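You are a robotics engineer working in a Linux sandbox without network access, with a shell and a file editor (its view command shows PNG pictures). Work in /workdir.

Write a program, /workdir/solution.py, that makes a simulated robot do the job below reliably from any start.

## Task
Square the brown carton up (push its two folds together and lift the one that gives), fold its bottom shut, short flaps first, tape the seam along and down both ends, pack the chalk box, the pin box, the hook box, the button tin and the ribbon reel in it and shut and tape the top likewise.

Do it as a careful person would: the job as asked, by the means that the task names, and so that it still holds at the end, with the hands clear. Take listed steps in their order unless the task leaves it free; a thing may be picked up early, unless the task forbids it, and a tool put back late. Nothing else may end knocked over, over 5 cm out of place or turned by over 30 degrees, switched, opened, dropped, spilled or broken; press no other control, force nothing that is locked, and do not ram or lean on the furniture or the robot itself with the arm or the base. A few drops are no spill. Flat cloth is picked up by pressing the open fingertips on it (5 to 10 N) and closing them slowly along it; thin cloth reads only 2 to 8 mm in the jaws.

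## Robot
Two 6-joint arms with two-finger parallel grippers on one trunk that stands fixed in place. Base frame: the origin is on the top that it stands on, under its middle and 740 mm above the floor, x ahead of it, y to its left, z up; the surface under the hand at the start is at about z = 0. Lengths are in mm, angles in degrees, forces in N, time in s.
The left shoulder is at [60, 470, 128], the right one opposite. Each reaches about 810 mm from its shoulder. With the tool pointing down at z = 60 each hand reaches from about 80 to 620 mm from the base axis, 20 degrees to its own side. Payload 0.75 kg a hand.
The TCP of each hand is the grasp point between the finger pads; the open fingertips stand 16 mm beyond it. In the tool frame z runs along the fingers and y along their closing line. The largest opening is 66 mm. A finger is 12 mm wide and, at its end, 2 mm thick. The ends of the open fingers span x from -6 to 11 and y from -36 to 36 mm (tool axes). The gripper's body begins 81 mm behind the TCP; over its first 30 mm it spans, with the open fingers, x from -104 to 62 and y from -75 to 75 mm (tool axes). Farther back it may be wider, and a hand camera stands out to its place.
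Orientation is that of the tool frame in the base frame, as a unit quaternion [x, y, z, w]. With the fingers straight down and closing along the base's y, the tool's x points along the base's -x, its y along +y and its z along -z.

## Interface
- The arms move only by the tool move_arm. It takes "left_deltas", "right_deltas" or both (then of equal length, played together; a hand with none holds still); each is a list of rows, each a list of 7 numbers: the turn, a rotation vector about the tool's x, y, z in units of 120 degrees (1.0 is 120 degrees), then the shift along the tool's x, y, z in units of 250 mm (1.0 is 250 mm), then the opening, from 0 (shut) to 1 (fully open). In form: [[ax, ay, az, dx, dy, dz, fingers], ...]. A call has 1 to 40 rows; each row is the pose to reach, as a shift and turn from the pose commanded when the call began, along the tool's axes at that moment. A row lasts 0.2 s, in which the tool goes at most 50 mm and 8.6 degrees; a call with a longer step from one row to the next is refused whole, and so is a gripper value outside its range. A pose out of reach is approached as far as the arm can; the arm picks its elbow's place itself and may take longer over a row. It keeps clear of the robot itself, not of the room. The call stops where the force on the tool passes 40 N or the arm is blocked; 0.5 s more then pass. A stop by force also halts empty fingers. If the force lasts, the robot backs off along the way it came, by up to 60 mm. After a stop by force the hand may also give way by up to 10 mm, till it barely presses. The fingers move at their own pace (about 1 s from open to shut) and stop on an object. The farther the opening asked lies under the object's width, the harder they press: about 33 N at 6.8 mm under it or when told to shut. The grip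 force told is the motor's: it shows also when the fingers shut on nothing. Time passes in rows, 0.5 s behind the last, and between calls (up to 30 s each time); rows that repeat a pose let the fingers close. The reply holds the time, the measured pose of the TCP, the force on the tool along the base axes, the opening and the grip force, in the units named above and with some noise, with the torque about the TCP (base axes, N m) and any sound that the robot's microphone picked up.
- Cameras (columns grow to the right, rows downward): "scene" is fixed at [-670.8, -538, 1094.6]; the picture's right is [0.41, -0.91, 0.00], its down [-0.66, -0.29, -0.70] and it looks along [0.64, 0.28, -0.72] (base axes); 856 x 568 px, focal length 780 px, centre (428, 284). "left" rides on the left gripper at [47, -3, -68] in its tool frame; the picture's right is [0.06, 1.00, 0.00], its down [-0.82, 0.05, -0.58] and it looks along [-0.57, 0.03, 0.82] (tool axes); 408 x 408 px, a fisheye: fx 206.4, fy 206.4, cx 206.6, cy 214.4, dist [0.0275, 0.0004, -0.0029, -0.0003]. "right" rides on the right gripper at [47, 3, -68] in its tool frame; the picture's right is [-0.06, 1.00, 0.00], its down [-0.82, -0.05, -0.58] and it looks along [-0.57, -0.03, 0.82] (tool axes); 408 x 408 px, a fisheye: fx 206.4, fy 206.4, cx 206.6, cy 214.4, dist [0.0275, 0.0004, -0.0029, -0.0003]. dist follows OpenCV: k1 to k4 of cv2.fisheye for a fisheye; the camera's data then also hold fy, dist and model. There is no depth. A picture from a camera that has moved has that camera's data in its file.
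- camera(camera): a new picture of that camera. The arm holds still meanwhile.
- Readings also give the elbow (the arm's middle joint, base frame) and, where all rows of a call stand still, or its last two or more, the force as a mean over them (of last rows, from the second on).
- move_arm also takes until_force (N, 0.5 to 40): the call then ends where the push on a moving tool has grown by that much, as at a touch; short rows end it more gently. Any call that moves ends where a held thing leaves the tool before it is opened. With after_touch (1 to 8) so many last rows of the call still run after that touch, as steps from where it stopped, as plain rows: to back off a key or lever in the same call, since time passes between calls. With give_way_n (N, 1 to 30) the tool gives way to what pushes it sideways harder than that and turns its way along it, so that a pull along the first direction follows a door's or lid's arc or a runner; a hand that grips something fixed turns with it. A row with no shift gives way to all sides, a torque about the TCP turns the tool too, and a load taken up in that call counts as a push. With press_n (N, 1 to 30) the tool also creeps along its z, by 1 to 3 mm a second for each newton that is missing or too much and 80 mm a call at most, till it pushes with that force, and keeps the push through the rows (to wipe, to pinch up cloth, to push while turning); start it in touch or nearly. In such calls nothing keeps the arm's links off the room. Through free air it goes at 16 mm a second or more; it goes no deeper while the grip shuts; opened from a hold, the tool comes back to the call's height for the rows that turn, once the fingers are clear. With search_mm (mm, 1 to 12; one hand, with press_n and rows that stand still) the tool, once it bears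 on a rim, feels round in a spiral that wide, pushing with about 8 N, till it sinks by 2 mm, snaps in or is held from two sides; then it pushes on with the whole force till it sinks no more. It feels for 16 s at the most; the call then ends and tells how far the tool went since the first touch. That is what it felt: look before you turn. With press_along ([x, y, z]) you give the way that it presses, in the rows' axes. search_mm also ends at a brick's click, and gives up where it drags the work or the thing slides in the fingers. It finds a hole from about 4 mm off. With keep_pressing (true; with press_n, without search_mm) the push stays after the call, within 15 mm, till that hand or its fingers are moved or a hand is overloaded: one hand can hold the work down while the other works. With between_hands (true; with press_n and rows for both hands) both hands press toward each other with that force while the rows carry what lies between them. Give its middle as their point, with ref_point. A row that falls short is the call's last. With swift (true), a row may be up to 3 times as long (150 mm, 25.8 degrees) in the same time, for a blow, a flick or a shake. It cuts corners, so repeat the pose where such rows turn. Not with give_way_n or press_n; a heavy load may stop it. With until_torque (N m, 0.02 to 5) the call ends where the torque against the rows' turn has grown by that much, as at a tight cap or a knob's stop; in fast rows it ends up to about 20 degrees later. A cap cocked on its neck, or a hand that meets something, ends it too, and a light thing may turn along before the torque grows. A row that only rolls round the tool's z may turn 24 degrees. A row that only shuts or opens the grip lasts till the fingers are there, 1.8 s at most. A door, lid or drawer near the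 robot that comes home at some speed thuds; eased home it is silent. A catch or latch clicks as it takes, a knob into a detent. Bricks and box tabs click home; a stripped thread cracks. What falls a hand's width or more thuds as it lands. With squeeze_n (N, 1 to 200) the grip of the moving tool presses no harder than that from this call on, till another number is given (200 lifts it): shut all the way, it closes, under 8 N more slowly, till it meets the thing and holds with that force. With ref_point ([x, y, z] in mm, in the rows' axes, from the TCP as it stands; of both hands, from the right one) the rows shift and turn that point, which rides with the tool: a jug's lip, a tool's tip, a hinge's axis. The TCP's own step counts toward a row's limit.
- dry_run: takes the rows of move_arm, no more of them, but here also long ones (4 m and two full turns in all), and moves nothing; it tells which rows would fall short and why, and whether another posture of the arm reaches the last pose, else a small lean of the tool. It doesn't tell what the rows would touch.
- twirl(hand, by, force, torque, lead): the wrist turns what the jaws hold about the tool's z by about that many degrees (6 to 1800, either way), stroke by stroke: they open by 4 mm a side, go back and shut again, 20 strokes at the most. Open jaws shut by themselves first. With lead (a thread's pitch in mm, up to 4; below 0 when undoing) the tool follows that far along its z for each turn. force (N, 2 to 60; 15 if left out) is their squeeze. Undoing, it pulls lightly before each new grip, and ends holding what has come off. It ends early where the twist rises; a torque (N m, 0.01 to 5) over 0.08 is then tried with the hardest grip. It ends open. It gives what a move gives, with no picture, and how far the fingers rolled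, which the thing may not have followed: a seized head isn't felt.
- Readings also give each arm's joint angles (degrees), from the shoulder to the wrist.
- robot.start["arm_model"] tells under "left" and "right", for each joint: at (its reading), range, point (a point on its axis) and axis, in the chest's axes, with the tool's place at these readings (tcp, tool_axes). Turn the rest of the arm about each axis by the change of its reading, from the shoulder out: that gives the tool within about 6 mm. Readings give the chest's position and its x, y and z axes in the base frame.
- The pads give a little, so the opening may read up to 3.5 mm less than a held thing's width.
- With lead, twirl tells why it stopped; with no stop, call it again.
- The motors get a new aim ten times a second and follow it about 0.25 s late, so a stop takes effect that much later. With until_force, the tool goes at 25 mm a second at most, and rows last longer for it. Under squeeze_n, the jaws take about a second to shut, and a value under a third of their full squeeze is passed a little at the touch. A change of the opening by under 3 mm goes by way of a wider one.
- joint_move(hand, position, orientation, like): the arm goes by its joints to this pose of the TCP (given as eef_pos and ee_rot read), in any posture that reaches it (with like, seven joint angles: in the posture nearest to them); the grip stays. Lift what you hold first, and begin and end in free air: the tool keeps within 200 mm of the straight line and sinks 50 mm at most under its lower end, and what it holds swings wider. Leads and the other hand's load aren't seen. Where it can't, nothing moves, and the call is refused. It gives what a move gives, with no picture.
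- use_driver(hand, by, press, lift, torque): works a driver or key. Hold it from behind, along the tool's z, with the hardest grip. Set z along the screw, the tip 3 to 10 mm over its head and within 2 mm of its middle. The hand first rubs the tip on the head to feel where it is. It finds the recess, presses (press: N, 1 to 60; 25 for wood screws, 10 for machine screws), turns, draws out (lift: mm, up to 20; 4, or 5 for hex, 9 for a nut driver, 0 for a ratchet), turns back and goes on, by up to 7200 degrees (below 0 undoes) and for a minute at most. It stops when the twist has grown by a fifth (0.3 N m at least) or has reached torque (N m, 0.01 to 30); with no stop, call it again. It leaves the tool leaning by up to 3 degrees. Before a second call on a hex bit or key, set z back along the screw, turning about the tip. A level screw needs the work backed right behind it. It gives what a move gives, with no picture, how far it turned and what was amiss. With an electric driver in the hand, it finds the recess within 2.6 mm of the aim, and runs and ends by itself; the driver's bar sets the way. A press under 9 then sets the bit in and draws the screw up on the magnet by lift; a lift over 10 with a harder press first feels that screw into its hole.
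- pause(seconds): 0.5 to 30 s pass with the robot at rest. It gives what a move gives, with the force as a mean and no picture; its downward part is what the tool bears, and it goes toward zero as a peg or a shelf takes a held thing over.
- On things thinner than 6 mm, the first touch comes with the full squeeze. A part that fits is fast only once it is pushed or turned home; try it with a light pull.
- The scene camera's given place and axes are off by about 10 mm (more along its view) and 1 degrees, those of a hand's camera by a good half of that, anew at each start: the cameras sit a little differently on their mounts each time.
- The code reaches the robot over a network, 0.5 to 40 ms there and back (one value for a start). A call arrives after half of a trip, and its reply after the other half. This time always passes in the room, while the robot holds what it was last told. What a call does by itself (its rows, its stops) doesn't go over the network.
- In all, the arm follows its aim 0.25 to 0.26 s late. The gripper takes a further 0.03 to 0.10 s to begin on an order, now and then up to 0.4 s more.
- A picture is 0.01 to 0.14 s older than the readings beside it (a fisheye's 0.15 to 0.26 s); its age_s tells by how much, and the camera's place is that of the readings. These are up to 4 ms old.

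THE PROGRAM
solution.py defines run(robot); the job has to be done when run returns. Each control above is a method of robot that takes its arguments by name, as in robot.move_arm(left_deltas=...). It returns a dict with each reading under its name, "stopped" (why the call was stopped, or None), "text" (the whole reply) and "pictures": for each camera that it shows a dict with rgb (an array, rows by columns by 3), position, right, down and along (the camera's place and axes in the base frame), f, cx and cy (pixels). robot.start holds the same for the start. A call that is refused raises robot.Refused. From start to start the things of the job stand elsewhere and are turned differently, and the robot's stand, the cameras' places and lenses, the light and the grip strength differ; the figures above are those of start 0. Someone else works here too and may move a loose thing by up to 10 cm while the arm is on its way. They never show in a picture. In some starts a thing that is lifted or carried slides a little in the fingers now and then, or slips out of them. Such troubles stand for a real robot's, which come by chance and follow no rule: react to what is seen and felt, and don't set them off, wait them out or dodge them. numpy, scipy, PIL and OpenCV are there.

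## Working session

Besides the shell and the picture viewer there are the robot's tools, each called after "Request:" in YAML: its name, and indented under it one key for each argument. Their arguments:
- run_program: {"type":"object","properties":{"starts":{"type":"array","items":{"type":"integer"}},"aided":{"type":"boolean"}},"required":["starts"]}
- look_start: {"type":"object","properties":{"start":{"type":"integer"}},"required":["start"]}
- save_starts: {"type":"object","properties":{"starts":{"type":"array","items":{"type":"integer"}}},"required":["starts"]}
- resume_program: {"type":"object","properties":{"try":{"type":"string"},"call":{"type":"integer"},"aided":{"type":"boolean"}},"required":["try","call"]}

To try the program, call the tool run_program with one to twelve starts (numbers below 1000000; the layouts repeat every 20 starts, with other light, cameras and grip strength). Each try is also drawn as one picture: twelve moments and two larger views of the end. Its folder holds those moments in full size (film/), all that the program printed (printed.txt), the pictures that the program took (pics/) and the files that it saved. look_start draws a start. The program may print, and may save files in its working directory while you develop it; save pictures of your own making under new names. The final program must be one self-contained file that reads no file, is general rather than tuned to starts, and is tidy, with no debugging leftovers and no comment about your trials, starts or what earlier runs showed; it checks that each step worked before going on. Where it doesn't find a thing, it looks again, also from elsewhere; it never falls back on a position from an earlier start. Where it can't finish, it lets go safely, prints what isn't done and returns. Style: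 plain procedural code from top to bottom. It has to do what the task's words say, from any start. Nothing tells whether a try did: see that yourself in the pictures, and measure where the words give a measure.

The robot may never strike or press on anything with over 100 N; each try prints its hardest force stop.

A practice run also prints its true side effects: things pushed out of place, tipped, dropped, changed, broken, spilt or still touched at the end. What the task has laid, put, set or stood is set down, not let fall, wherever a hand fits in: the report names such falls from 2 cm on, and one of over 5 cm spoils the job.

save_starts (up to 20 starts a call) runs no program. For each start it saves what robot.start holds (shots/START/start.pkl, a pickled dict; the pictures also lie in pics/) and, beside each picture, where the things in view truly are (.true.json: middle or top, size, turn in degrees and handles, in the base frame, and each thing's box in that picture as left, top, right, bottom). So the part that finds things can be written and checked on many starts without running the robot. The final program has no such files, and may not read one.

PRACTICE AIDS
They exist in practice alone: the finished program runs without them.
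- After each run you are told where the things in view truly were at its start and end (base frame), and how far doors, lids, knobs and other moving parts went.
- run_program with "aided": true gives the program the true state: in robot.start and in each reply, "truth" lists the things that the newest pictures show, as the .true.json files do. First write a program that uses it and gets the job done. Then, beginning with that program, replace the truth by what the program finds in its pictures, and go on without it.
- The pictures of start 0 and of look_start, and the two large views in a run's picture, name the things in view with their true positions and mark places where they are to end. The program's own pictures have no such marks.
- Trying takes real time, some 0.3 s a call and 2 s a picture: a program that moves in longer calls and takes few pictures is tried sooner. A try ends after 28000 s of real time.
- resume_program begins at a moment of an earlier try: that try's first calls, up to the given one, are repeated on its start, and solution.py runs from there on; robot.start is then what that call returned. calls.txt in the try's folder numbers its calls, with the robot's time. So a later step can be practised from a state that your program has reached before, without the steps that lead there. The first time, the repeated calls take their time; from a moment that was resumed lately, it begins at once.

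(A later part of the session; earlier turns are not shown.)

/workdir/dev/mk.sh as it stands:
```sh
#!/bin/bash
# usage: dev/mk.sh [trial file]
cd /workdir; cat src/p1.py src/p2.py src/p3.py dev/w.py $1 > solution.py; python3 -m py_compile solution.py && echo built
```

```bash
cd /workdir && sed -n 431,839p src/p3.py
```

```text
def hold_long_flaps(box, middle):
    """The left hand takes over both flaps, one finger on each, at the near end."""
    a, b = box.R[:, 0], box.R[:, 1]
    back, across = b * sin(25) - a * cos(25), a * sin(25) + b * cos(25)

    def at(angle, rise=0):
        tip = (local(box, -61, 75, middle + LONG_CREASE + rise) - across * 26
               + 52 * (Z * cos(angle) - b * sin(angle)) + 8 * (b * cos(angle) + Z * sin(angle)))
        return tips_at(tip, slanted(-back, 30, back))

    rig.opening[LEFT] = 50
    swing(left=at(10, 45))
    move(left=at(25, 20))
    settle(LEFT)
    move(left=[at(45), at(70), at(90), at(90, -20)], mm=8, hold=1)
    away = shifted(rig.aim[RIGHT], Z * 50 - b * 50)
    move(right=[away, shifted(away, Z * 60 - b * 80)])


def shut_flaps(middle, flaps):
    """Folds those that are still open, the short ones first. Returns the carton, with the left hand holding it shut."""
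    box, flaps = see_carton(WORK, middle, flaps)
    if min(flaps[2:]) < 82 and max(flaps[:2]) > -15:
        spread_long_flaps(box, middle, 85)
        box, flaps = see_carton(box, middle, (-33, -33, *flaps[2:]))
    if min(flaps[2:]) < 82:
        fold_short_flaps(box, middle)
        box, flaps = see_carton(box, middle, (*flaps[:2], 92, 92))
    if min(flaps[2:]) < 82:
        raise Trouble('a short flap has sprung back')
    if max(flaps[:2]) < 0:
        box = bring_to_work(box, middle, flaps)
    elif max(apart(box, WORK)[0] / 4, apart(box, WORK)[1]) > 5:
        box = slide_carton(box, middle, [WORK])
    fold_long_flaps(box, middle)
    box, flaps = see_carton(box, middle, (50, 88, 92, 92), [LEFT])
    if flaps[0] < 30 or flaps[1] < 70:
        raise Trouble('a long flap has not gone down')
    hold_long_flaps(box, middle)
    box, flaps = see_carton(box, middle, SHUT, [RIGHT])
    if min(flaps) < 70:
        raise Trouble('a long flap has slipped from the hand')
    return box


# ---------------------------------------------------------------- the tape gun

def in_reach(hand, poses):
    return 'fall short' not in rig.robot.dry_run(**{hand + '_deltas': rows_for(hand, poses)})['text']


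def take_gun(box, middle):
    """Brings it to the carton and returns its pose in the tool's frame. A gun too near the arm's base is first slid outwards.

    It is lifted with a light grip, so that it droops to its rest and cannot do so later."""
    gun = see_gun(placed(50, -680, 0), sure=False)
    for slides_left in (2, 1, 0):
        grasp = gun_grasp(gun)
        swing(right=shifted(grasp, Z * 130))
        if not slides_left or in_reach(RIGHT, [shifted(grasp, Y * 5)]):
            break
        goal = shifted(gun, -Y * 18)
        spot = HUB + Z * 54
        slide(RIGHT, spot, towards_shoulder(RIGHT, gun, spot), [gun, goal], 50, 14)
        gun = see_gun(goal)
    rig.opening[RIGHT] = 58
    move(right=shifted(grasp, Z * 40))
    settle(RIGHT)
    move(right=grasp, hold=1)
    settle(RIGHT)
    take_hold(RIGHT, 'tape gun', 23, 18)
    rig.taken[RIGHT] = rig.gun_home = rig.gun_home or rig.taken[RIGHT]
    nudge(RIGHT, Z * 110, mm=15, hold=2)
    nudge(RIGHT, Z * 40, mm=15, squeeze_n=200)
    held = see_grip()
    nudge(RIGHT, Z * 120)
    swing(right=gun_at(box, middle, held, *BESIDE_CARTON))
    return see_grip(held)


def gun_at(box, middle, held, place, lean):
    """The tool pose that puts the roller at a place on the lid, with the gun leaning towards the robot."""
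    a, b = box.R[:, 0], box.R[:, 1]
    roller = Pose(local(box, *place) + Z * (middle + LID), turn(b, -lean) @ np.column_stack([-Z, a, -b]))
    return chained(roller, inverse(Pose(local(held, *ROLLER), held.R)))


# The roller's aim: along the seam, over the lid, and the gun's lean. The aim lies inside the carton, and the arm's give
# turns that into the pressure that makes the tape stick. At the far end the stretched arm sags by about 20 mm.
BESIDE_CARTON = (0, -235, 150), 30
UP_FAR_END = [(134, -28, 12), (105, -26, 6), (86, -21, 5), (86, -9, 7), (88, 3, 11)]
ROUND_FAR_EDGE = [(92, 15, 20), (98, 27, 28)]
ONTO_LID = [(86, 30, 22), (80, 14, 16)]
FAR_HALF = [(76, 2, 12), (48, 0, 12), (18, -2, 12)]
NEAR_HALF = [(-14, -5, 15), (-46, -11, 20), (-74, -17, 27), (-98, -22, 34), (-114, -25, 40)]
ROUND_NEAR_EDGE = [(-138, -8, 52), (-146, 2, 58), (-140, -8, 58)]
ONTO_NEAR_END = [(-124, -10, 58), (-110, -4, 58), (-98, 3, 58)]
GUN_SWAY = 4.  # how far left of its reckoned place the weight of the gun bends the roller


def steady_from_side(box, middle):
    """The left hand leaves the seam to the gun, and presses on the left flap instead."""
    a, b = box.R[:, 0], box.R[:, 1]
    back = b * cos(30) + a * sin(30)
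    hold = tips_at(local(box, -20, 58, middle + LID + 3), slanted(-back, 48, back))
    lifted = shifted(rig.aim[LEFT], Z * (pose_of(LEFT).p[2] + 35 - rig.aim[LEFT].p[2]))
    rig.opening[LEFT] = 30
    move(left=[lifted, shifted(lifted, b * 90), shifted(hold, Z * 40), shifted(hold, Z * 12)])
    settle(LEFT)
    press_down(LEFT, 18)


def tape_seam(box, middle, held):
    """Up the far end, along the seam and down the near end, where setting the gun upright cuts the tape.

    Tells whether the strip is whole. The hand is aimed by the grip seen in the air; a load pries the gun from that."""
    a, b = box.R[:, 0], box.R[:, 1]
    trim = -Y * GUN_SWAY

    def at(along, height, lean):
        return gun_at(box, middle, held, trim + [along, 0, height], lean)

    def roller():
        return (local(chained(pose_of(RIGHT), pried), *ROLLER) - local(box, 0, -GUN_SWAY, middle + LID)) @ box.R

    def roll(*steps, force=None):
        """Each step is repeated till the roller is on the seam, and bears on the lid with that force."""
        for step in steps:
            for _ in range(4):
                move(right=at(*step), mm=6, deg=2.5, hold=1)
                aside, missing = roller()[1], force - force_on(RIGHT)[2] if force else 0
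                trim[1:] = np.clip(trim[1:] - [0.7 * aside, missing], [-40, -20], 25)
                if abs(aside) < 6 and missing < 4:
                    break

    def roll_till(reached, first, change, most, force=None):
        for step in first + np.outer(range(most), change):
            roll(step, force=force)
            if reached():
                return step
        raise Trouble('the tape gun does not do its work')

    press_down(LEFT, 16)
    move(right=[at(150, 40, 28), at(156, -5, 22), at(148, -28, 16)], hold=2)
    held = pried = see_grip(held)
    trim[2] = np.clip(-48 - roller()[2], -10, 15)
    rig.heard.clear()
    roll(*UP_FAR_END)
    begun = rig.heard[-1:] == ['rip']
    rig.heard.clear()
    roll(*ROUND_FAR_EDGE)
    roll_till(lambda: roller()[0] < 108 and roller()[2] > 5, (96, 37, 28), (0, 5, 0), 8)
    held = pried = see_grip(held)
    trim[2] = 0
    roll(*ONTO_LID)
    roll(*FAR_HALF, force=9)
    steady_from_side(box, middle)
    pried = see_grip(pried)
    roll(*NEAR_HALF, force=7)
    pried = see_grip(pried)
    roll_till(lambda: roller()[0] < -90, (-124, -27, 44), (-7, 0, 0), 10, force=6)
    trim[2] = 0
    roll(*ROUND_NEAR_EDGE)
    held = pried = see_grip(held)
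    rips = len(rig.heard) + 2
    trim += [0, -10, np.clip(-16 - roller()[2], -15, 15) * 0.8]
    roll(*ONTO_NEAR_END)
    low = roll_till(lambda: roller()[2] < -33, (-88, 0, 58), (0, -5, 0), 12)
    roll_till(lambda: rig.heard[-1:] != ['rip'], low + (0, 8, -6), (0, 4, -4), 7)
    nudge(RIGHT, -a * 55 - b * 15, mm=10)
    nudge(RIGHT, Z * 90 - b * 70, mm=15)
    lifted = shifted(rig.aim[LEFT], Z * 50)
    move(left=[lifted, shifted(lifted, Z * 50 + X * 80 + Y * 40)])
    swing(right=gun_at(box, middle, held, *BESIDE_CARTON))
    return begun and rig.heard[:rips] == ['rip'] * rips


def shut_and_tape(middle, flaps):
    box = retried(shut_flaps, middle, flaps)
    whole = tape_seam(box, middle, retried(take_gun, box, middle, hands=[RIGHT]))
    put_back(RIGHT)
    box, flaps = see_carton(box, middle, SHUT)
    if not whole or min(flaps) < 70:
        raise Trouble('the tape has not stuck all the way')
    return box


# ---------------------------------------------------------------- turning over and sliding

def turn_over(box):
    """Pinches the long walls between one left and two right fingertips and rolls the carton about that line.

    It lags behind the right hand, which therefore rolls by more than half a turn."""
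    def both(angle, height, share, gap):
        place = between(box, shifted(WORK, -4 * X), share)
        a, b = place.R[:, 0], place.R[:, 1]
        centre = local(place, z=height) - (a * 8 + b * 22) * max(0, sin(angle))
        pivot = pointing(-b - Z * tan(35) - a * tan(25), -Z) @ turn(Z, 240)
        up, pitch = turn(b, -angle) @ (Z * cos(15) - a * sin(15)), 32 * cos(angle)
        roller = pointing(b * cos(pitch) - up * sin(pitch), up)
        return tips_at(centre + b * (82 + gap), pivot), tips_at(centre - b * (82 + gap), roller)

    def go(*stages, **options):
        left, right = zip(*[both(*stage) for stage in stages])
        move(left=list(left), right=list(right), **options)

    rig.opening.update(left=0, right=FULL_OPENING)
    swing(*[shifted(pose, Z * 60) for pose in both(-12, 130, 0, 22)])
    go((-12, 102, 0, 25), (-12, 102, 0, 15))
    settle(LEFT, RIGHT)
    go((-12, 102, 0, -8), mm=5, hold=1)
    go(*[(angle, height, share, -8) for angle, height, share in (
        (-12, 137, 0), (10, 165, 0.2), (45, 180, 0.4), (90, 190, 0.6), (135, 190, 0.8), (165, 170, 1), (188, 145, 1))], mm=15, deg=6)
    go((188, 105, 1, -8), (182, 68, 1, -7), mm=6, hold=1)
    go((182, 72, 1, 20), mm=8)
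    go((180, 190, 1, 30))


def turn_upright(box):
    for _ in range(3):
        tried(turn_over, box)
        if tried(see_carton, WORK, UPRIGHT, UP):
            return
        box, _ = see_carton(WORK, BOTTOM_UP, SHUT)
    raise Trouble('the carton does not turn over')


OFF_BOARD_PLACE = [placed(184, -22, 15), placed(178, -32, -20), placed(141, -130, -20), placed(141, -190, -12), placed(160, -250, -5)]


def slide_carton(box, middle, way):
    """Slides it between both hands, which bear on its long walls."""
    def both(place, gap, rise=7):
        b, height, y = place.R[:, 1], middle + rise, place.p[1]
        return (tips_at(local(place, 0, HALF_WIDTH + 5 + gap, height), slanted(-b, np.interp(y, [-140, -35], [62, 25]), b)),
                tips_at(local(place, 0, -HALF_WIDTH - 7 - gap, height), slanted(b, np.interp(y, [-250, -190], [9, 15]), -b)))

    def go(*stages, **options):
        left, right = zip(*[both(*stage) for stage in stages])
        move(left=list(left), right=list(right), **options)

    rig.opening.update(left=FULL_OPENING, right=FULL_OPENING)
    swing(*both(box, 15, 82))
    go((box, 15))
    settle(LEFT, RIGHT)
    go((box, -9), mm=5)
    go(*[(place, -9) for place in way], mm=12, deg=3, hold=1)
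    go((way[-1], 4, 12), (way[-1], 4, 112), mm=15)
    return way[-1]


def slide_off_board_place(box):
    for _ in range(3):
        tried(slide_carton, box, UPRIGHT, [place for place in OFF_BOARD_PLACE if place.p[1] < box.p[1] + 25])
        swing(left=PARKED)
        box, _ = see_carton(OFF_BOARD_PLACE[-1], UPRIGHT, SHUT, [RIGHT])
        if box.p[1] < OFF_BOARD_PLACE[-1].p[1] + 25:
            return
    raise Trouble('the carton does not slide out of the way')


# ---------------------------------------------------------------- packing

OUT_OF_THE_WAY = Pose(np.array([230., -400., 280.]), DOWN)  # for the right hand


def grasp_room(name, grasp, items, box):
    """The least clearance of a grasp: from the arm's limits and base, the other items and the carton's flaps."""
    half = ITEMS[name].width / 2 + 18
    fingers = grasp.p + np.array([[x, y, 0] for x in (-10, 10) for y in (-half, half)]) @ grasp.R.T
    room = [2 * joint_room(LEFT, shifted(grasp, Z * rise)) for rise in (0, 45)]
    room += [base_room(LEFT, grasp) + 12, flap_room(grasp, box) + 4]
    room += [gap_to(other, item, fingers).min() + 8 for other, item in items.items() if other != name]
    return min(room)


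def item_grasp(item, bracket_side, lean):
    out = turn(Z, bracket_side)[:, 0]
    return Pose(item.p + Z * 24 - out * 8 * sin(lean), slanted(out, lean, -out))


def best_grasp(name, items, box):
    """Returns the clearance, the compass direction of the hand's bracket and the lean."""
    item = items[name]
    sides = range(0, 360, 20) if ITEMS[name].round else (yaw_of(item), yaw_of(item) + 180)
    return max((min(grasp_room(name, item_grasp(item, side, lean), items, box), 22 - abs(lean - 22) / 10), side, lean)
               for side in sides for lean in (16, 22, 28))


def pick(name, item, side, lean):
    size = ITEMS[name]
    rig.opening[LEFT] = min(FULL_OPENING, size.width + 18)
    grasp = item_grasp(item, side, lean)
    swing(left=Pose(np.array([245., 185., 200.]), grasp.R))
    move(left=shifted(grasp, Z * 45), hold=1)
    settle(LEFT)
    close_up = fit_item([look(LEFT)], name, item, 20)
    seen = close_up.pose if close_up.match > 0.55 else item
    if not size.round:
        side += wrapped(yaw_of(seen) - yaw_of(item), 180)
    grasp = item_grasp(seen, side, lean)
    move(left=shifted(grasp, Z * 30), hold=1)
    settle(LEFT)
    touch(LEFT, item.p[2] + 19)
    rig.aim[LEFT] = Pose(pose_of(LEFT).p, grasp.R)
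    nudge(LEFT, Z * 3)
    height = pose_of(LEFT).p[2] - item.p[2]
    if height > 36:
        raise Trouble(f'a finger has landed on the {name}')
    take_hold(LEFT, name, size.width, 20)
    nudge(LEFT, Z * 45, mm=15)
    move(left=Pose(np.array([245., 185., 205.]), grasp.R))
    return height


def place(name, box, floor, hang, lean):
    """Boxes are stacked right of the middle and round things left of it, clear of where the short flaps swing."""
    size = ITEMS[name]
    across = 33 if size.round else -35
    side = yaw_of(box) + (90 - 25 if size.round else -90)
    out = turn(Z, side)[:, 0]
    goal = Pose(local(box, 0, across, floor + hang) - out * 8 * sin(lean), slanted(out, lean, -out))
    above = Pose(local(box, 0, across * 0.6, 205), slanted(out, 5, -out))
    swing(left=above)
    move(left=Pose(local(box, 0, across * 0.7, 130), slanted(out, 10, -out)), hold=1)
    settle(LEFT)
    move(left=shifted(goal, Z * 22), mm=12, hold=1)
    settle(LEFT)
    touch(LEFT, goal.p[2])
    rig.aim[LEFT] = Pose(pose_of(LEFT).p, goal.R)
    nudge(LEFT, Z)
    set_jaws(LEFT, min(FULL_OPENING, size.width + 14))
    del rig.taken[LEFT]
    move(left=[shifted(rig.aim[LEFT], Z * 50 - out * 8), above], mm=20)


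def pack_item(name, others, bench):
    """The bench remembers the board, the carton, how high each stack in it is, and what has been picked up."""
    size, box = ITEMS[name], bench.box
    taken = outline(box, -HALF_LENGTH, HALF_LENGTH, HALF_WIDTH + 10)

    def worth(place, items):
        room = min(25, board_room(place, items, taken))
        return room if room < 3 else min(room + 10, best_grasp(name, items, box)[0])

    if name in bench.picked and lies_in(box, name):
        return
    bench.board, items = slide_board(*see_goods(bench.board, [name] + others), worth, 8, STATIONS, box)
    items[name] = see_item(name, items[name], bench.board)
    _, side, lean = best_grasp(name, items, box)
    hang = pick(name, items[name], side, lean)
    bench.picked.add(name)
    bench.box, _ = see_carton(box, UPRIGHT, (-50, -50, -5, -5), [RIGHT])
    swing(right=OUT_OF_THE_WAY)
    place(name, bench.box, bench.floors[size.round], hang, lean)
    if not lies_in(bench.box, name):
        raise Trouble(f'the {name} is not in the carton')
    bench.floors[size.round] += size.height


def open_wide():
    """Spreads the upright carton's long flaps till the hand fits between them."""
    box, flaps = see_carton(WORK, UPRIGHT, UP)
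    if max(flaps[:2]) > -38:
        spread_long_flaps(box, UPRIGHT, 110)
        box, flaps = see_carton(box, UPRIGHT, (-50, -50, 0, 0))
    if max(flaps[:2]) > -38:
        raise Trouble('a long flap is in the way')
    return box


def pack(board):
    """Returns where the board then lies."""
    bench = SimpleNamespace(box=retried(open_wide), board=board, floors={True: 6., False: 6.}, picked=set())
    swing(right=OUT_OF_THE_WAY)
    for count, name in enumerate(ITEMS):
        retried(pack_item, name, list(ITEMS)[count + 1:], bench)
    return bench.board


# ---------------------------------------------------------------- the job

def do_job(undone):
    calibrate()
    home, items = see_goods(placed(240, 100, 0), ITEMS, sure=False)
    board = clear_board(home, items)
    stand_up(*square_up())
    undone.pop(0)
    box = retried(shut_and_tape, BOTTOM_UP, UP)
    undone.pop(0)
    turn_upright(box)
    board = pack(board)
    undone.pop(0)
    box = retried(shut_and_tape, UPRIGHT, (-50, -50, 0, 0))
    undone.pop(0)
    slide_off_board_place(box)
    return_board(home, board)
    undone.pop(0)


def run(robot):
    connect(robot)
    undone = ['squaring the carton up', 'shutting and taping its bottom', 'packing it', 'shutting and taping its top',
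              'sliding the board back to its place']
    try:
        do_job(undone)
    except (Trouble, robot.Refused) as trouble:
        print(f'Stopped: {trouble}. Not done: {", ".join(undone)}.')
        tried(withdraw, hands=[])
```

```bash
cd /workdir && cat dev/w.py
```

```text
# ================================================================ DEV WRAPPER
import pickle, traceback
DEV = SimpleNamespace(label=[], calls=[], pics=[], truth={}, seen={}, n=0, log=open('log.txt', 'w'), scene=1, fits=[], fix=0, taped=False)
_STD=('time_s','left_eef','left_ee_','left_con','left_ft','left_wid','left_grip','left_joint','left_elb','right_eef','right_ee_','right_con','right_ft','right_wid','right_grip','right_joint','right_elb','chest','left_mean','right_mean','stops so far','stopped in','left joints','right joints')
MP={'brown carton':('centre',(0,0,-77)),'brown carton back wall':('centre',(0,0,77)),'brown carton left wall':('centre',(-112,0,0)),'brown carton right wall':('centre',(112,0,0))}
for _e,_s in (('top',1),('bottom',-1)):
    for _n,_p in (('front',(0,45.5,-77)),('back',(0,45.5,77)),('left',(-112,41.5,0)),('right',(112,41.5,0))): MP[f'brown carton {_n} {_e} flap']=('pivot',(_p[0],_p[1]*_s,_p[2]))
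def _I(v): return ','.join(str(int(round(x))) for x in v)
def cpose(T):
    A=[];B=[]
    for n,(k,p) in MP.items():
        if n in T and k in T[n]: A.append(p); B.append(T[n][k])
    A=np.array(A,float);B=np.array(B,float); R=Rotation.align_vectors(B-B.mean(0),A-A.mean(0))[0].as_matrix()
    return B.mean(0)-R@A.mean(0),R
def cstate(T):
    s=' '.join(f"{n[13]}{n.split()[-2][0].upper() if 'flap' in n else 'W'}={t['now']:.0f}" for n,t in sorted(T.items()) if 'now' in t and n[13:] not in('back wall','right wall') and abs(t['now'])>3 or n=='brown carton left wall')
    w=T.get('brown carton left wall',{}).get('now',0)
    try:
        if abs(w-90)<12:
            c,R=cpose(T); s=f"c {_I(c)} yaw {wrapped(heading(R[:,0]),180):.0f} v {_I(R[:,1]*100)} "+s
        elif 'brown carton inside' in T:
            t=T['brown carton inside']; s=f"in {_I(t['top'])} yaw {t['yaw']} "+s
    except Exception: pass
    return s
def say(*a):
    s=' '.join(str(x) for x in a); DEV.log.write('>> '+s+'\n')
import builtins
def print(*a): say('PRINT',DEV.n,*a); DEV.log.flush()
class Spy:
    def __init__(s, robot): s.r=robot; s.start=robot.start; s.Refused=robot.Refused
    def __getattr__(s, name):
        fn=getattr(s.r,name)
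        def w(**k):
            r=fn(**k); DEV.n+=1; T={t['name']:t for t in r.get('truth',[])}; lab='/'.join(DEV.label)
            if name=='dry_run': DEV.log.write(f"{DEV.n} {lab} dry {r['text'][:200]}\n"); return r
            DEV.truth=T
            if name=='camera':
                DEV.seen.update(T); DEV.pics.append(dict(n=DEV.n,label=lab,cam=k['camera'],pic=r['pictures'][k['camera']],truth=T,read={a:b for a,b in rig.reading.items() if a not in('pictures','truth','text')}))
                DEV.log.write(f"{DEV.n} {lab} cam {k['camera']} {cstate(T)} {[l for l in r['text'].splitlines() if 'heard' in l] or ''}\n")
                return r
            e=' // '.join(l for l in r['text'].split('\n') if not l.startswith(_STD))
            hs=''
            for h in (LEFT,RIGHT):
                if h+'_deltas' in k or name=='pause':
                    p=bent(h,Pose(np.array(r[h+'_eef_pos']),Rotation.from_quat(r[h+'_ee_rot']).as_matrix()),rig.error[h][:6]).p; hs+=f" {h[0]} {_I(p)} e {_I(p-rig.aim[h].p)} F {_I(r[h+'_contact_force'])} w{r[h+'_width']:.0f} |"
            if 'slide_board' in lab and 'trimmings board' in T: hs+=f" B {_I(T['trimmings board']['centre'][:2])} {T['trimmings board']['yaw']:.0f}"
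            DEV.log.write(f"{DEV.n} {DEV.label[-1] if DEV.label else ''} t{r['time_s']:.0f}{hs} {cstate(T)} {'STOP '+r['stopped'][:60] if r['stopped'] else ''} {e[:160]}\n"); DEV.log.flush()
            if (r['stopped'] and 'until_force' not in k) or 'reach' in e or 'leant' in e or 'thud' in e: say(f'!{DEV.n}',lab,r['stopped'],e[:250])
            DEV.calls.append(dict(n=DEV.n,label=lab,aim={h:tuple(v) for h,v in rig.aim.items()},opening=dict(rig.opening),taken={h:tuple(v) for h,v in rig.taken.items()},home=rig.gun_home and tuple(rig.gun_home),read={a:b for a,b in r.items() if a!='pictures'}))
            return r
        return w
def scene(tag=''):
    """a scene picture, which also makes the truth list full"""
    if DEV.scene: DEV.label.append('scene'+tag); rig.robot.camera(camera='scene'); DEV.label.pop()
def tsleeve(T):
    N=lambda n:T.get('brown carton '+n)
    w=N('left wall')['now'] if N('left wall') else 180-N('back wall')['now'] if N('back wall') else N('right wall')['now']
    if N('inside'): t=N('inside'); P=placed(*t['top'][:2],t['yaw']); return shifted(P,P.R[:,1]*40),w
    t=N('back wall'); P=placed(*t['centre'][:2],heading(t['axis'])+90)
    if P.R[1,0]>0: P=placed(*P.p[:2],yaw_of(P)+180)
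    return shifted(P,-P.R[:,0]*150*cos(w)),w
def tcarton(T):
    c,R=cpose(T); P=alike(placed(c[0],c[1],heading(R[:,0])),WORK); end='bottom' if c[2]>90 else 'top'
    ang={}
    for n in('front','back','left','right'):
        t=T.get(f'brown carton {n} {end} flap'); loc=P.R.T@R@np.array(MP[f'brown carton {n} top flap'][1])*[1,1,0]
        key=('left' if loc[1]>0 else 'right') if n in('front','back') else ('far' if loc[0]>0 else 'near')
        ang[key]=t['now'] if t else np.nan
    return P,np.array([ang[k] for k in('left','right','far','near')])
def tthing(T,name):
    if name=='board': t=T['trimmings board']; return placed(*t['centre'][:2],t['yaw'])
    if name=='tape gun': t=T['red tape gun']; return placed(*t['handles'][0][:2],t['yaw'])
    t=T[name]; return shifted(placed(*t['centre'][:2],t['yaw']),Z*round(t['foot_top_z'][0]/12)*12)
def gun_now(T,b):
    t=T['red tape gun']; H=np.array(t['handles'][0]); e=unit(np.array(t['centre'])-H); y=unit(np.cross(-b,e)); k=np.arctan2(17,94)
    Xg=e*np.cos(k)-y*np.sin(k); Yg=e*np.sin(k)+y*np.cos(k); return H+236*Xg-34*Yg,Xg
#ENDHELP
def end_views(box, middle):
    """The far end as the left hand sees it, and the near end as the right one does."""
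    far = Pose(local(box, 185, 95, middle + 90), slanted(-Y, 10, unit(Y + 0.5 * X)))
    near = Pose(local(box, -225, -85, middle + 90), slanted(Y, 10, -unit(Y + 0.5 * X)))
    swing(left=shifted(far, Z * 90 - X * 40 + Y * 40), right=shifted(near, Z * 90 + X * 60 - Y * 50))
    views = look_from(left=far, right=near)
    swing(left=shifted(far, Z * 90 - X * 40 + Y * 40), right=shifted(near, Z * 90 + X * 60 - Y * 50))
    return views
def seen_now(n):
    T=dict(DEV.truth)
    for e in DEV.pics[-n:]: T.update(e['truth'])
    return T
def note(*a): DEV.log.write('>> '+' '.join(str(x) for x in a)+'\n')
def _err(P,Q,rnd=False): return np.r_[(P.p-Q.p)[:2],0 if rnd else wrapped(yaw_of(P)-yaw_of(Q),180)]
_see=see
def see(name,take,fit,near,sure=True):
    n0=len(DEV.pics); DEV.fits.append(dict(name=name,call=DEV.n,n0=n0,near=tuple(near),sure=sure,label='/'.join(DEV.label)))
    try: f,views=_see(name,take,fit,near,sure)
    except Trouble:
        if not DEV.fix or not rig.robot.start.get('truth'): raise
        say('  NOT SEEN',name); f,views=Fit(Pose(near.p+X*999,near.R),np.zeros(5),0),take(near,0)
    DEV.fits[-1].update(n1=len(DEV.pics),nv=len(views),fit=(tuple(f.pose),f.values,f.match))
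    try:
        T=seen_now(len(views)); tv=[]
        if name!='carton': P=tthing(T,name)
        elif 'see_sleeve' in DEV.label: P,w=tsleeve(T); tv=[w]
        else: P,ang=tcarton(T); tv=np.r_[T.get('brown carton left wall',{'now':90})['now']-90,ang]
        e=_err(f.pose,P,name in ITEMS and ITEMS[name].round); bad=np.linalg.norm(e[:2])>(18 if name=='tape gun' else 11) or abs(e[2])>5
        (say if bad else note)(f"  {DEV.n} see {name} err {_I(e)} m{f.match:.2f} pics {len(DEV.pics)-n0} val {_I(f.values)} true {' '.join(f'{x:.0f}' for x in tv)}"+' BAD'*int(bad))
        if bad and DEV.fix: f=Fit(P if name=='tape gun' or 'see_sleeve' in DEV.label else alike(P,near),np.nan_to_num(tv),1)
    except Exception as x: note('  no truth',name,f'm{f.match:.2f}',repr(x))
    return f,views
_fit_item=fit_item
def fit_item(views,name,near,reach):
    f=_fit_item(views,name,near,reach)
    try:
        P=tthing(seen_now(len(views)),name); e=_err(f.pose,P,ITEMS[name].round); bad=(np.linalg.norm(e[:2])>9 or abs(e[2])>6)
        (say if bad and f.match>0.5 else note)(f"  {DEV.n} item {name} err {_I(e)} m{f.match:.2f}"+' BAD'*int(bad))
    except Exception: pass
    return f
_fit_grip=fit_grip
def fit_grip(view,tool):
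    f=_fit_grip(view,tool)
    try:
        G=chained(tool,f.pose); t=seen_now(1)['red tape gun']
        note(f'  {DEV.n} grip m{f.match:.2f} val',_I(f.values),'roller',_I(local(f.pose,*ROLLER)),'err',_I(local(G,94,17,29)-t['centre']),'roller err',_I(local(G,*ROLLER)-gun_now(seen_now(1),-G.R[:,2])[0]))
    except Exception as x: note('no grip truth',repr(x))
    return f
_see_carton=see_carton
def see_carton(*a):
    r=_see_carton(*a); note('  flaps',_I(r[1]))
    if DEV.taped: DEV.taped=False; end_views(r[0],a[1])
    return r
_tape_seam=tape_seam
def tape_seam(*a):
    r=_tape_seam(*a); DEV.taped=True; note('whole',r); return r
_calibrate=calibrate
def calibrate():
    _calibrate(); note('cal',*[np.round(e,1).tolist() for e in rig.error.values()]); save_rig()
def save_rig(): pickle.dump(({h:tuple(m) for h,m in rig.mount.items()},rig.error),open('rig.pkl','wb'))
def resume(run,n):
    """state of the program after call n of an earlier run"""
    m,rig.error=pickle.load(open(f'/workdir/runs/{run}/rig.pkl','rb')); rig.mount={h:Pose(*v) for h,v in m.items()}; save_rig()
    c=[c for c in pickle.load(open(f'/workdir/runs/{run}/calls.pkl','rb')) if c['n']<=n][-1]
    rig.aim={h:Pose(*v) for h,v in c['aim'].items()}; rig.opening=c['opening']; DEV.n=n; rig.taken={h:Pose(*v) for h,v in c.get('taken',{}).items()}; rig.gun_home=c.get('home') and Pose(*c['home'])
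_lies_in=lies_in
def lies_in(box,name):
    r=_lies_in(box,name); t=seen_now(1).get(name); q=None if t is None else (np.array(t['centre'])-box.p)@box.R
    true=q is not None and abs(q[0])<110 and abs(q[1])<75
    (note if r==true else say)(f'  {DEV.n} lies_in {name} {r} true {true}',None if q is None else _I(q),None if t is None else t.get('yaw'),t and t.get('foot_top_z'))
    return true if DEV.fix and rig.robot.start.get('truth') else r
def _wrap(name,loud):
    fn=globals()[name]
    def w(*a,**k):
        DEV.label.append(name+(':'+a[0].split()[0] if a and isinstance(a[0],str) and a[0] in ITEMS else '')); n0=DEV.n
        try: r=fn(*a,**k)
        finally: lab=DEV.label.pop()
        if loud>1: scene(lab)
        if loud: note(f"{n0+1}-{DEV.n} {lab} t{rig.reading['time_s']:.0f}",cstate(DEV.truth))
        return r
    globals()[name]=w
for _n in 'calibrate drag slide see_goods see_sleeve see_carton see_gun see_grip see_item squeeze_folds lift_fold bring_sleeve slide_board take_gun put_back pick end_views withdraw lies_in'.split():
    if _n in globals(): _wrap(_n,0)
for _n in 'open_sleeve overbend push_past_pole stand_on_top fold_short_flaps spread_long_flaps bring_to_work fold_long_flaps hold_long_flaps tape_seam turn_over slide_carton place'.split():
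    if _n in globals(): _wrap(_n,2)
_run=run
def run(robot):
    try:
        if 'trial' in globals():
            spy=Spy(robot); spy.start=dict(robot.start); spy.start['pictures']={**{h:dict(right=X,down=Y,along=Z,position=Z) for h in SHOULDER},**robot.start.get('pictures',{})}
            connect(spy); DEV.truth={t['name']:t for t in robot.start.get('truth',[])}; trial()
        else: _run(Spy(robot))
    except BaseException: say('CRASH',traceback.format_exc()[-900:])
    finally:
        pickle.dump([dict(e,pic=dict(e['pic'],rgb=cv2.imencode('.webp',np.ascontiguousarray(e['pic']['rgb']),[cv2.IMWRITE_WEBP_QUALITY,101])[1])) for e in DEV.pics[20*('trial' not in globals()):]],open('pics.pkl','wb')); pickle.dump(DEV.fits,open('fits.pkl','wb')); pickle.dump(DEV.calls,open('calls.pkl','wb')); DEV.log.close()
```

```bash
cd /workdir && export OMP_NUM_THREADS=1 && dev/mk.sh && rm -rf dev/src_v8 && cp -r src dev/src_v8 && df -h /workdir | tail -1 && du -sh runs
```

```text
built
/dev/vda        252G  3.6G   78G   5% /
2.1G	runs
```

Request:
run_program:
  starts: [140,141,142,144,145,147,148,151,154,156,157,158]
  aided: true

```text
start 140: the program ran to its end; ended at 1675 s after 879 calls; force stops 2, the hardest at 49 N; side effects: none; picture: runs/070_start140/film.png
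truly, at the start (base frame, mm): chalk box middle [176.0, -107.0, 26.0], turned 96.0 degrees; brown carton inside top [117.0, -301.0, 79.0], turned -89.0 degrees; pin box middle [241.0, 87.0, 23.0], turned 104.0 degrees; hook box middle [258.0, -11.0, 25.0], turned 100.0 degrees; button tin middle [143.0, 76.0, 26.0], turned 100.0 degrees; ribbon reel middle [157.0, -15.0, 26.0], turned 90.0 degrees; purple shorts middle [465.0, 284.0, 22.0]; brown carton left top flap middle [236.0, -263.0, 8.0], turned to 0.0 degrees (shut 90.0, open 0.0); brown carton front top flap middle [240.0, -298.0, 2.0], turned to 0.0 degrees (shut 90.0, open 0.0); carton leaflet middle [502.0, -362.0, 133.0], turned -103.0 degrees; brown carton left wall middle [156.0, -265.0, 8.0], turned to 2.0 degrees (shut 90.0, open 0.0); brown carton back top flap middle [244.0, -448.0, 11.0], turned to 0.0 degrees (shut 90.0, open 0.0); brown carton back wall middle [160.0, -450.0, 11.0], turned to 178.0 degrees (shut 90.0, open 0.0); brown carton left bottom flap middle [76.0, -267.0, 8.0], turned to 0.0 degrees (shut 90.0, open 0.0); brown carton front bottom flap middle [73.0, -302.0, 2.0], turned to 0.0 degrees (shut 90.0, open 0.0); brown carton back bottom flap middle [76.0, -452.0, 11.0], turned to 0.0 degrees (shut 90.0, open 0.0)
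truly, at the end (base frame, mm): brown carton middle [170.0, -166.0, 47.0], turned -4.0 degrees; brown carton back top flap middle [159.0, -282.0, 93.0], turned to 90.2 degrees (shut 90.0, open 0.0); trimmings board middle [206.0, -1.0, 6.0], turned 100.0 degrees; brown carton left top flap middle [90.0, -238.0, 88.0], turned to 91.7 degrees (shut 90.0, open 0.0); brown carton right top flap middle [237.0, -248.0, 88.0], turned to 92.5 degrees (shut 90.0, open 0.0); brown carton back wall middle [157.0, -320.0, 47.0], turned to 89.3 degrees (shut 90.0, open 0.0); brown carton front top flap middle [167.0, -205.0, 93.0], turned to 90.4 degrees (shut 90.0, open 0.0); brown carton right wall middle [275.0, -251.0, 47.0], turned to 90.7 degrees (shut 90.0, open 0.0); brown carton left wall middle [52.0, -235.0, 47.0], turned to 90.7 degrees (shut 90.0, open 0.0); purple shorts middle [465.0, 284.0, 22.0]; carton leaflet middle [502.0, -362.0, 133.0], turned -103.0 degrees; red tape gun middle [181.0, -682.0, 29.0], turned 4.0 degrees; green t-shirt middle [633.0, 4.0, 29.0]
truly, parts that move: brown carton left top flap turns from 90 (shut) to 0 (open) degrees: 0 at the start, 0 to 150.7 on the way, 91.7 at the end; brown carton front top flap turns from 90 (shut) to 0 (open) degrees: 0 at the start, -105.6 to 90.5 on the way, 90.4 at the end; brown carton left wall turns from 90 (shut) to 0 (open) degrees: 2 at the start, 2 to 135 on the way, 90.7 at the end; brown carton back top flap turns from 90 (shut) to 0 (open) degrees: 0 at the start, -105.9 to 90.5 on the way, 90.2 at the end; brown carton back wall turns from 90 (shut) to 0 (open) degrees: 178 at the start, 45 to 178 on the way, 89.3 at the end; brown carton left bottom flap turns from 90 (shut) to 0 (open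) degrees: 0 at the start, -7.8 to 151.1 on the way, 89.7 at the end; brown carton front bottom flap turns from 90 (shut) to 0 (open) degrees: 0 at the start, -67.2 to 90.5 on the way, 90 at the end; brown carton back bottom flap turns from 90 (shut) to 0 (open) degrees: 0 at the start, -65.7 to 90.5 on the way, 90 at the end

start 141: the program ran to its end; ended at 1354 s after 726 calls; force stops 1, the hardest at 52 N; side effects: pk goods was pushed out of place; picture: runs/070_start141/film.png
truly, at the start (base frame, mm): brown carton middle [142.0, -233.0, 2.0], turned -78.0 degrees; chalk box middle [370.0, -11.0, 26.0], turned 166.0 degrees; brown carton inside top [103.0, -241.0, 79.0], turned -78.0 degrees; pin box middle [211.0, 118.0, 23.0], turned 173.0 degrees; hook box middle [309.0, 100.0, 25.0], turned 169.0 degrees; button tin middle [187.0, 23.0, 26.0], turned 170.0 degrees; ribbon reel middle [277.0, 4.0, 26.0], turned 160.0 degrees; trimmings board middle [288.0, 53.0, 6.0], turned 170.0 degrees; brown carton back top flap middle [255.0, -363.0, 11.0], turned to 0.0 degrees (shut 90.0, open 0.0); carton leaflet middle [473.0, -330.0, 133.0], turned -87.0 degrees; brown carton back wall middle [173.0, -380.0, 11.0], turned to 178.0 degrees (shut 90.0, open 0.0); brown carton left top flap middle [213.0, -182.0, 8.0], turned to 0.0 degrees (shut 90.0, open 0.0); brown carton front top flap middle [224.0, -216.0, 2.0], turned to 0.0 degrees (shut 90.0, open 0.0); brown carton back bottom flap middle [91.0, -397.0, 11.0], turned to 0.0 degrees (shut 90.0, open 0.0); brown carton left wall middle [135.0, -199.0, 8.0], turned to 2.0 degrees (shut 90.0, open 0.0); brown carton front bottom flap middle [60.0, -251.0, 2.0], turned to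 0.0 degrees (shut 90.0, open 0.0)
truly, at the end (base frame, mm): brown carton middle [172.0, 61.0, 47.0], turned 12.0 degrees; chalk box middle [196.0, -51.0, 18.0], turned 101.0 degrees; brown carton inside top [188.0, -14.0, 8.0], turned 12.0 degrees; pin box middle [53.0, 326.0, 23.0], turned 169.0 degrees; hook box middle [196.0, -47.0, 44.0], turned -77.0 degrees; button tin middle [180.0, 17.0, 18.0], turned 103.0 degrees; ribbon reel middle [179.0, 21.0, 46.0], turned 52.0 degrees; brown carton front top flap middle [165.0, 93.0, 113.0], turned to -59.1 degrees (shut 90.0, open 0.0); brown carton right top flap middle [295.0, 9.0, 127.0], turned to 1.0 degrees (shut 90.0, open 0.0); trimmings board middle [125.0, 256.0, 6.0], turned 165.0 degrees; brown carton right wall middle [296.0, 9.0, 47.0], turned to 91.5 degrees (shut 90.0, open 0.0); brown carton back top flap middle [208.0, -123.0, 112.0], turned to -60.0 degrees (shut 90.0, open 0.0); carton leaflet middle [473.0, -330.0, 133.0], turned -87.0 degrees; purple shorts middle [464.0, 284.0, 22.0]; brown carton left top flap middle [77.0, -38.0, 127.0], turned to 0.1 degrees (shut 90.0, open 0.0); brown carton front bottom flap middle [180.0, 23.0, 2.0], turned to 90.2 degrees (shut 90.0, open 0.0)
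truly, parts that move: brown carton back top flap turns from 90 (shut) to 0 (open) degrees: 0 at the start, -108.3 to 3.1 on the way, -60 at the end; brown carton back wall turns from 90 (shut) to 0 (open) degrees: 178 at the start, 45 to 178 on the way, 88.5 at the end; brown carton left top flap turns from 90 (shut) to 0 (open) degrees: 0 at the start, 0 to 0.3 on the way, 0.1 at the end; brown carton front top flap turns from 90 (shut) to 0 (open) degrees: 0 at the start, -106.5 to 2.6 on the way, -59.1 at the end; brown carton back bottom flap turns from 90 (shut) to 0 (open) degrees: 0 at the start, -71.8 to 90.4 on the way, 90 at the end; brown carton left wall turns from 90 (shut) to 0 (open) degrees: 2 at the start, 2 to 135 on the way, 91.5 at the end; brown carton front bottom flap turns from 90 (shut) to 0 (open) degrees: 0 at the start, -64.6 to 90.4 on the way, 90.2 at the end; brown carton left bottom flap turns from 90 (shut) to 0 (open) degrees: 0 at the start, -6.6 to 149.5 on the way, 89.9 at the end

start 142: the program ran to its end; ended at 1042 s after 604 calls; force stops 0; side effects: pk goods was pushed out of place; picture: runs/070_start142/film.png
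truly, at the start (base frame, mm): brown carton middle [123.0, -286.0, 2.0], turned -107.0 degrees; chalk box middle [293.0, 206.0, 26.0], turned -94.0 degrees; brown carton inside top [85.0, -275.0, 79.0], turned -107.0 degrees; pin box middle [195.0, 26.0, 23.0], turned -87.0 degrees; hook box middle [195.0, 126.0, 25.0], turned -91.0 degrees; button tin middle [293.0, 20.0, 26.0], turned -90.0 degrees; ribbon reel middle [295.0, 112.0, 26.0], turned -100.0 degrees; carton leaflet middle [460.0, -323.0, 133.0], turned -90.0 degrees; brown carton left top flap middle [210.0, -276.0, 8.0], turned to 0.0 degrees (shut 90.0, open 0.0); brown carton front top flap middle [203.0, -311.0, 2.0], turned to 0.0 degrees (shut 90.0, open 0.0); purple shorts middle [464.0, 284.0, 22.0]; brown carton left wall middle [134.0, -253.0, 8.0], turned to 2.0 degrees (shut 90.0, open 0.0); brown carton back top flap middle [159.0, -454.0, 11.0], turned to 0.0 degrees (shut 90.0, open 0.0); brown carton back wall middle [79.0, -430.0, 11.0], turned to 178.0 degrees (shut 90.0, open 0.0); brown carton left bottom flap middle [57.0, -229.0, 8.0], turned to 0.0 degrees (shut 90.0, open 0.0); brown carton front bottom flap middle [43.0, -262.0, 2.0], turned to 0.0 degrees (shut 90.0, open 0.0)
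truly, at the end (base frame, mm): brown carton middle [194.0, 72.0, 122.0], turned -162.0 degrees; chalk box middle [225.0, 389.0, 26.0], turned -95.0 degrees; brown carton inside top [217.0, -1.0, 161.0], turned -162.0 degrees; pin box middle [122.0, 212.0, 23.0], turned -88.0 degrees; hook box middle [125.0, 311.0, 25.0], turned -92.0 degrees; button tin middle [220.0, 203.0, 26.0], turned -92.0 degrees; ribbon reel middle [224.0, 295.0, 26.0], turned -102.0 degrees; brown carton front bottom flap middle [205.0, 36.0, 167.0], turned to 90.3 degrees (shut 90.0, open 0.0); brown carton right bottom flap middle [148.0, -22.0, 163.0], turned to 90.1 degrees (shut 90.0, open 0.0); brown carton left bottom flap middle [289.0, 21.0, 163.0], turned to 90.2 degrees (shut 90.0, open 0.0); brown carton right wall middle [112.0, -34.0, 122.0], turned to 91.5 degrees (shut 90.0, open 0.0); brown carton back bottom flap middle [233.0, -37.0, 167.0], turned to 89.8 degrees (shut 90.0, open 0.0); brown carton left wall middle [325.0, 33.0, 122.0], turned to 91.5 degrees (shut 90.0, open 0.0); brown carton back wall middle [244.0, -73.0, 122.0], turned to 88.5 degrees (shut 90.0, open 0.0); brown carton front top flap middle [194.0, 72.0, 38.0], turned to 0.5 degrees (shut 90.0, open 0.0); brown carton right top flap middle [112.0, -34.0, 42.0], turned to -0.0 degrees (shut 90.0, open 0.0)
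truly, parts that move: brown carton left top flap turns from 90 (shut) to 0 (open) degrees: 0 at the start, 0 to 0 on the way, 0 at the end; brown carton front top flap turns from 90 (shut) to 0 (open) degrees: 0 at the start, -2.4 to 3.3 on the way, 0.5 at the end; brown carton left wall turns from 90 (shut) to 0 (open) degrees: 2 at the start, 2 to 135 on the way, 91.5 at the end; brown carton back top flap turns from 90 (shut) to 0 (open) degrees: 0 at the start, -3.5 to 3.2 on the way, 0.5 at the end; brown carton back wall turns from 90 (shut) to 0 (open) degrees: 178 at the start, 45 to 178 on the way, 88.5 at the end; brown carton left bottom flap turns from 90 (shut) to 0 (open) degrees: 0 at the start, 0 to 148.7 on the way, 90.2 at the end; brown carton front bottom flap turns from 90 (shut) to 0 (open) degrees: 0 at the start, -66.2 to 90.4 on the way, 90.3 at the end; brown carton back bottom flap turns from 90 (shut) to 0 (open) degrees: 0 at the start, -61.7 to 90.4 on the way, 89.8 at the end

start 144: the program ran to its end; ended at 1758 s after 1011 calls; force stops 0; side effects: none; picture: runs/070_start144/film.png
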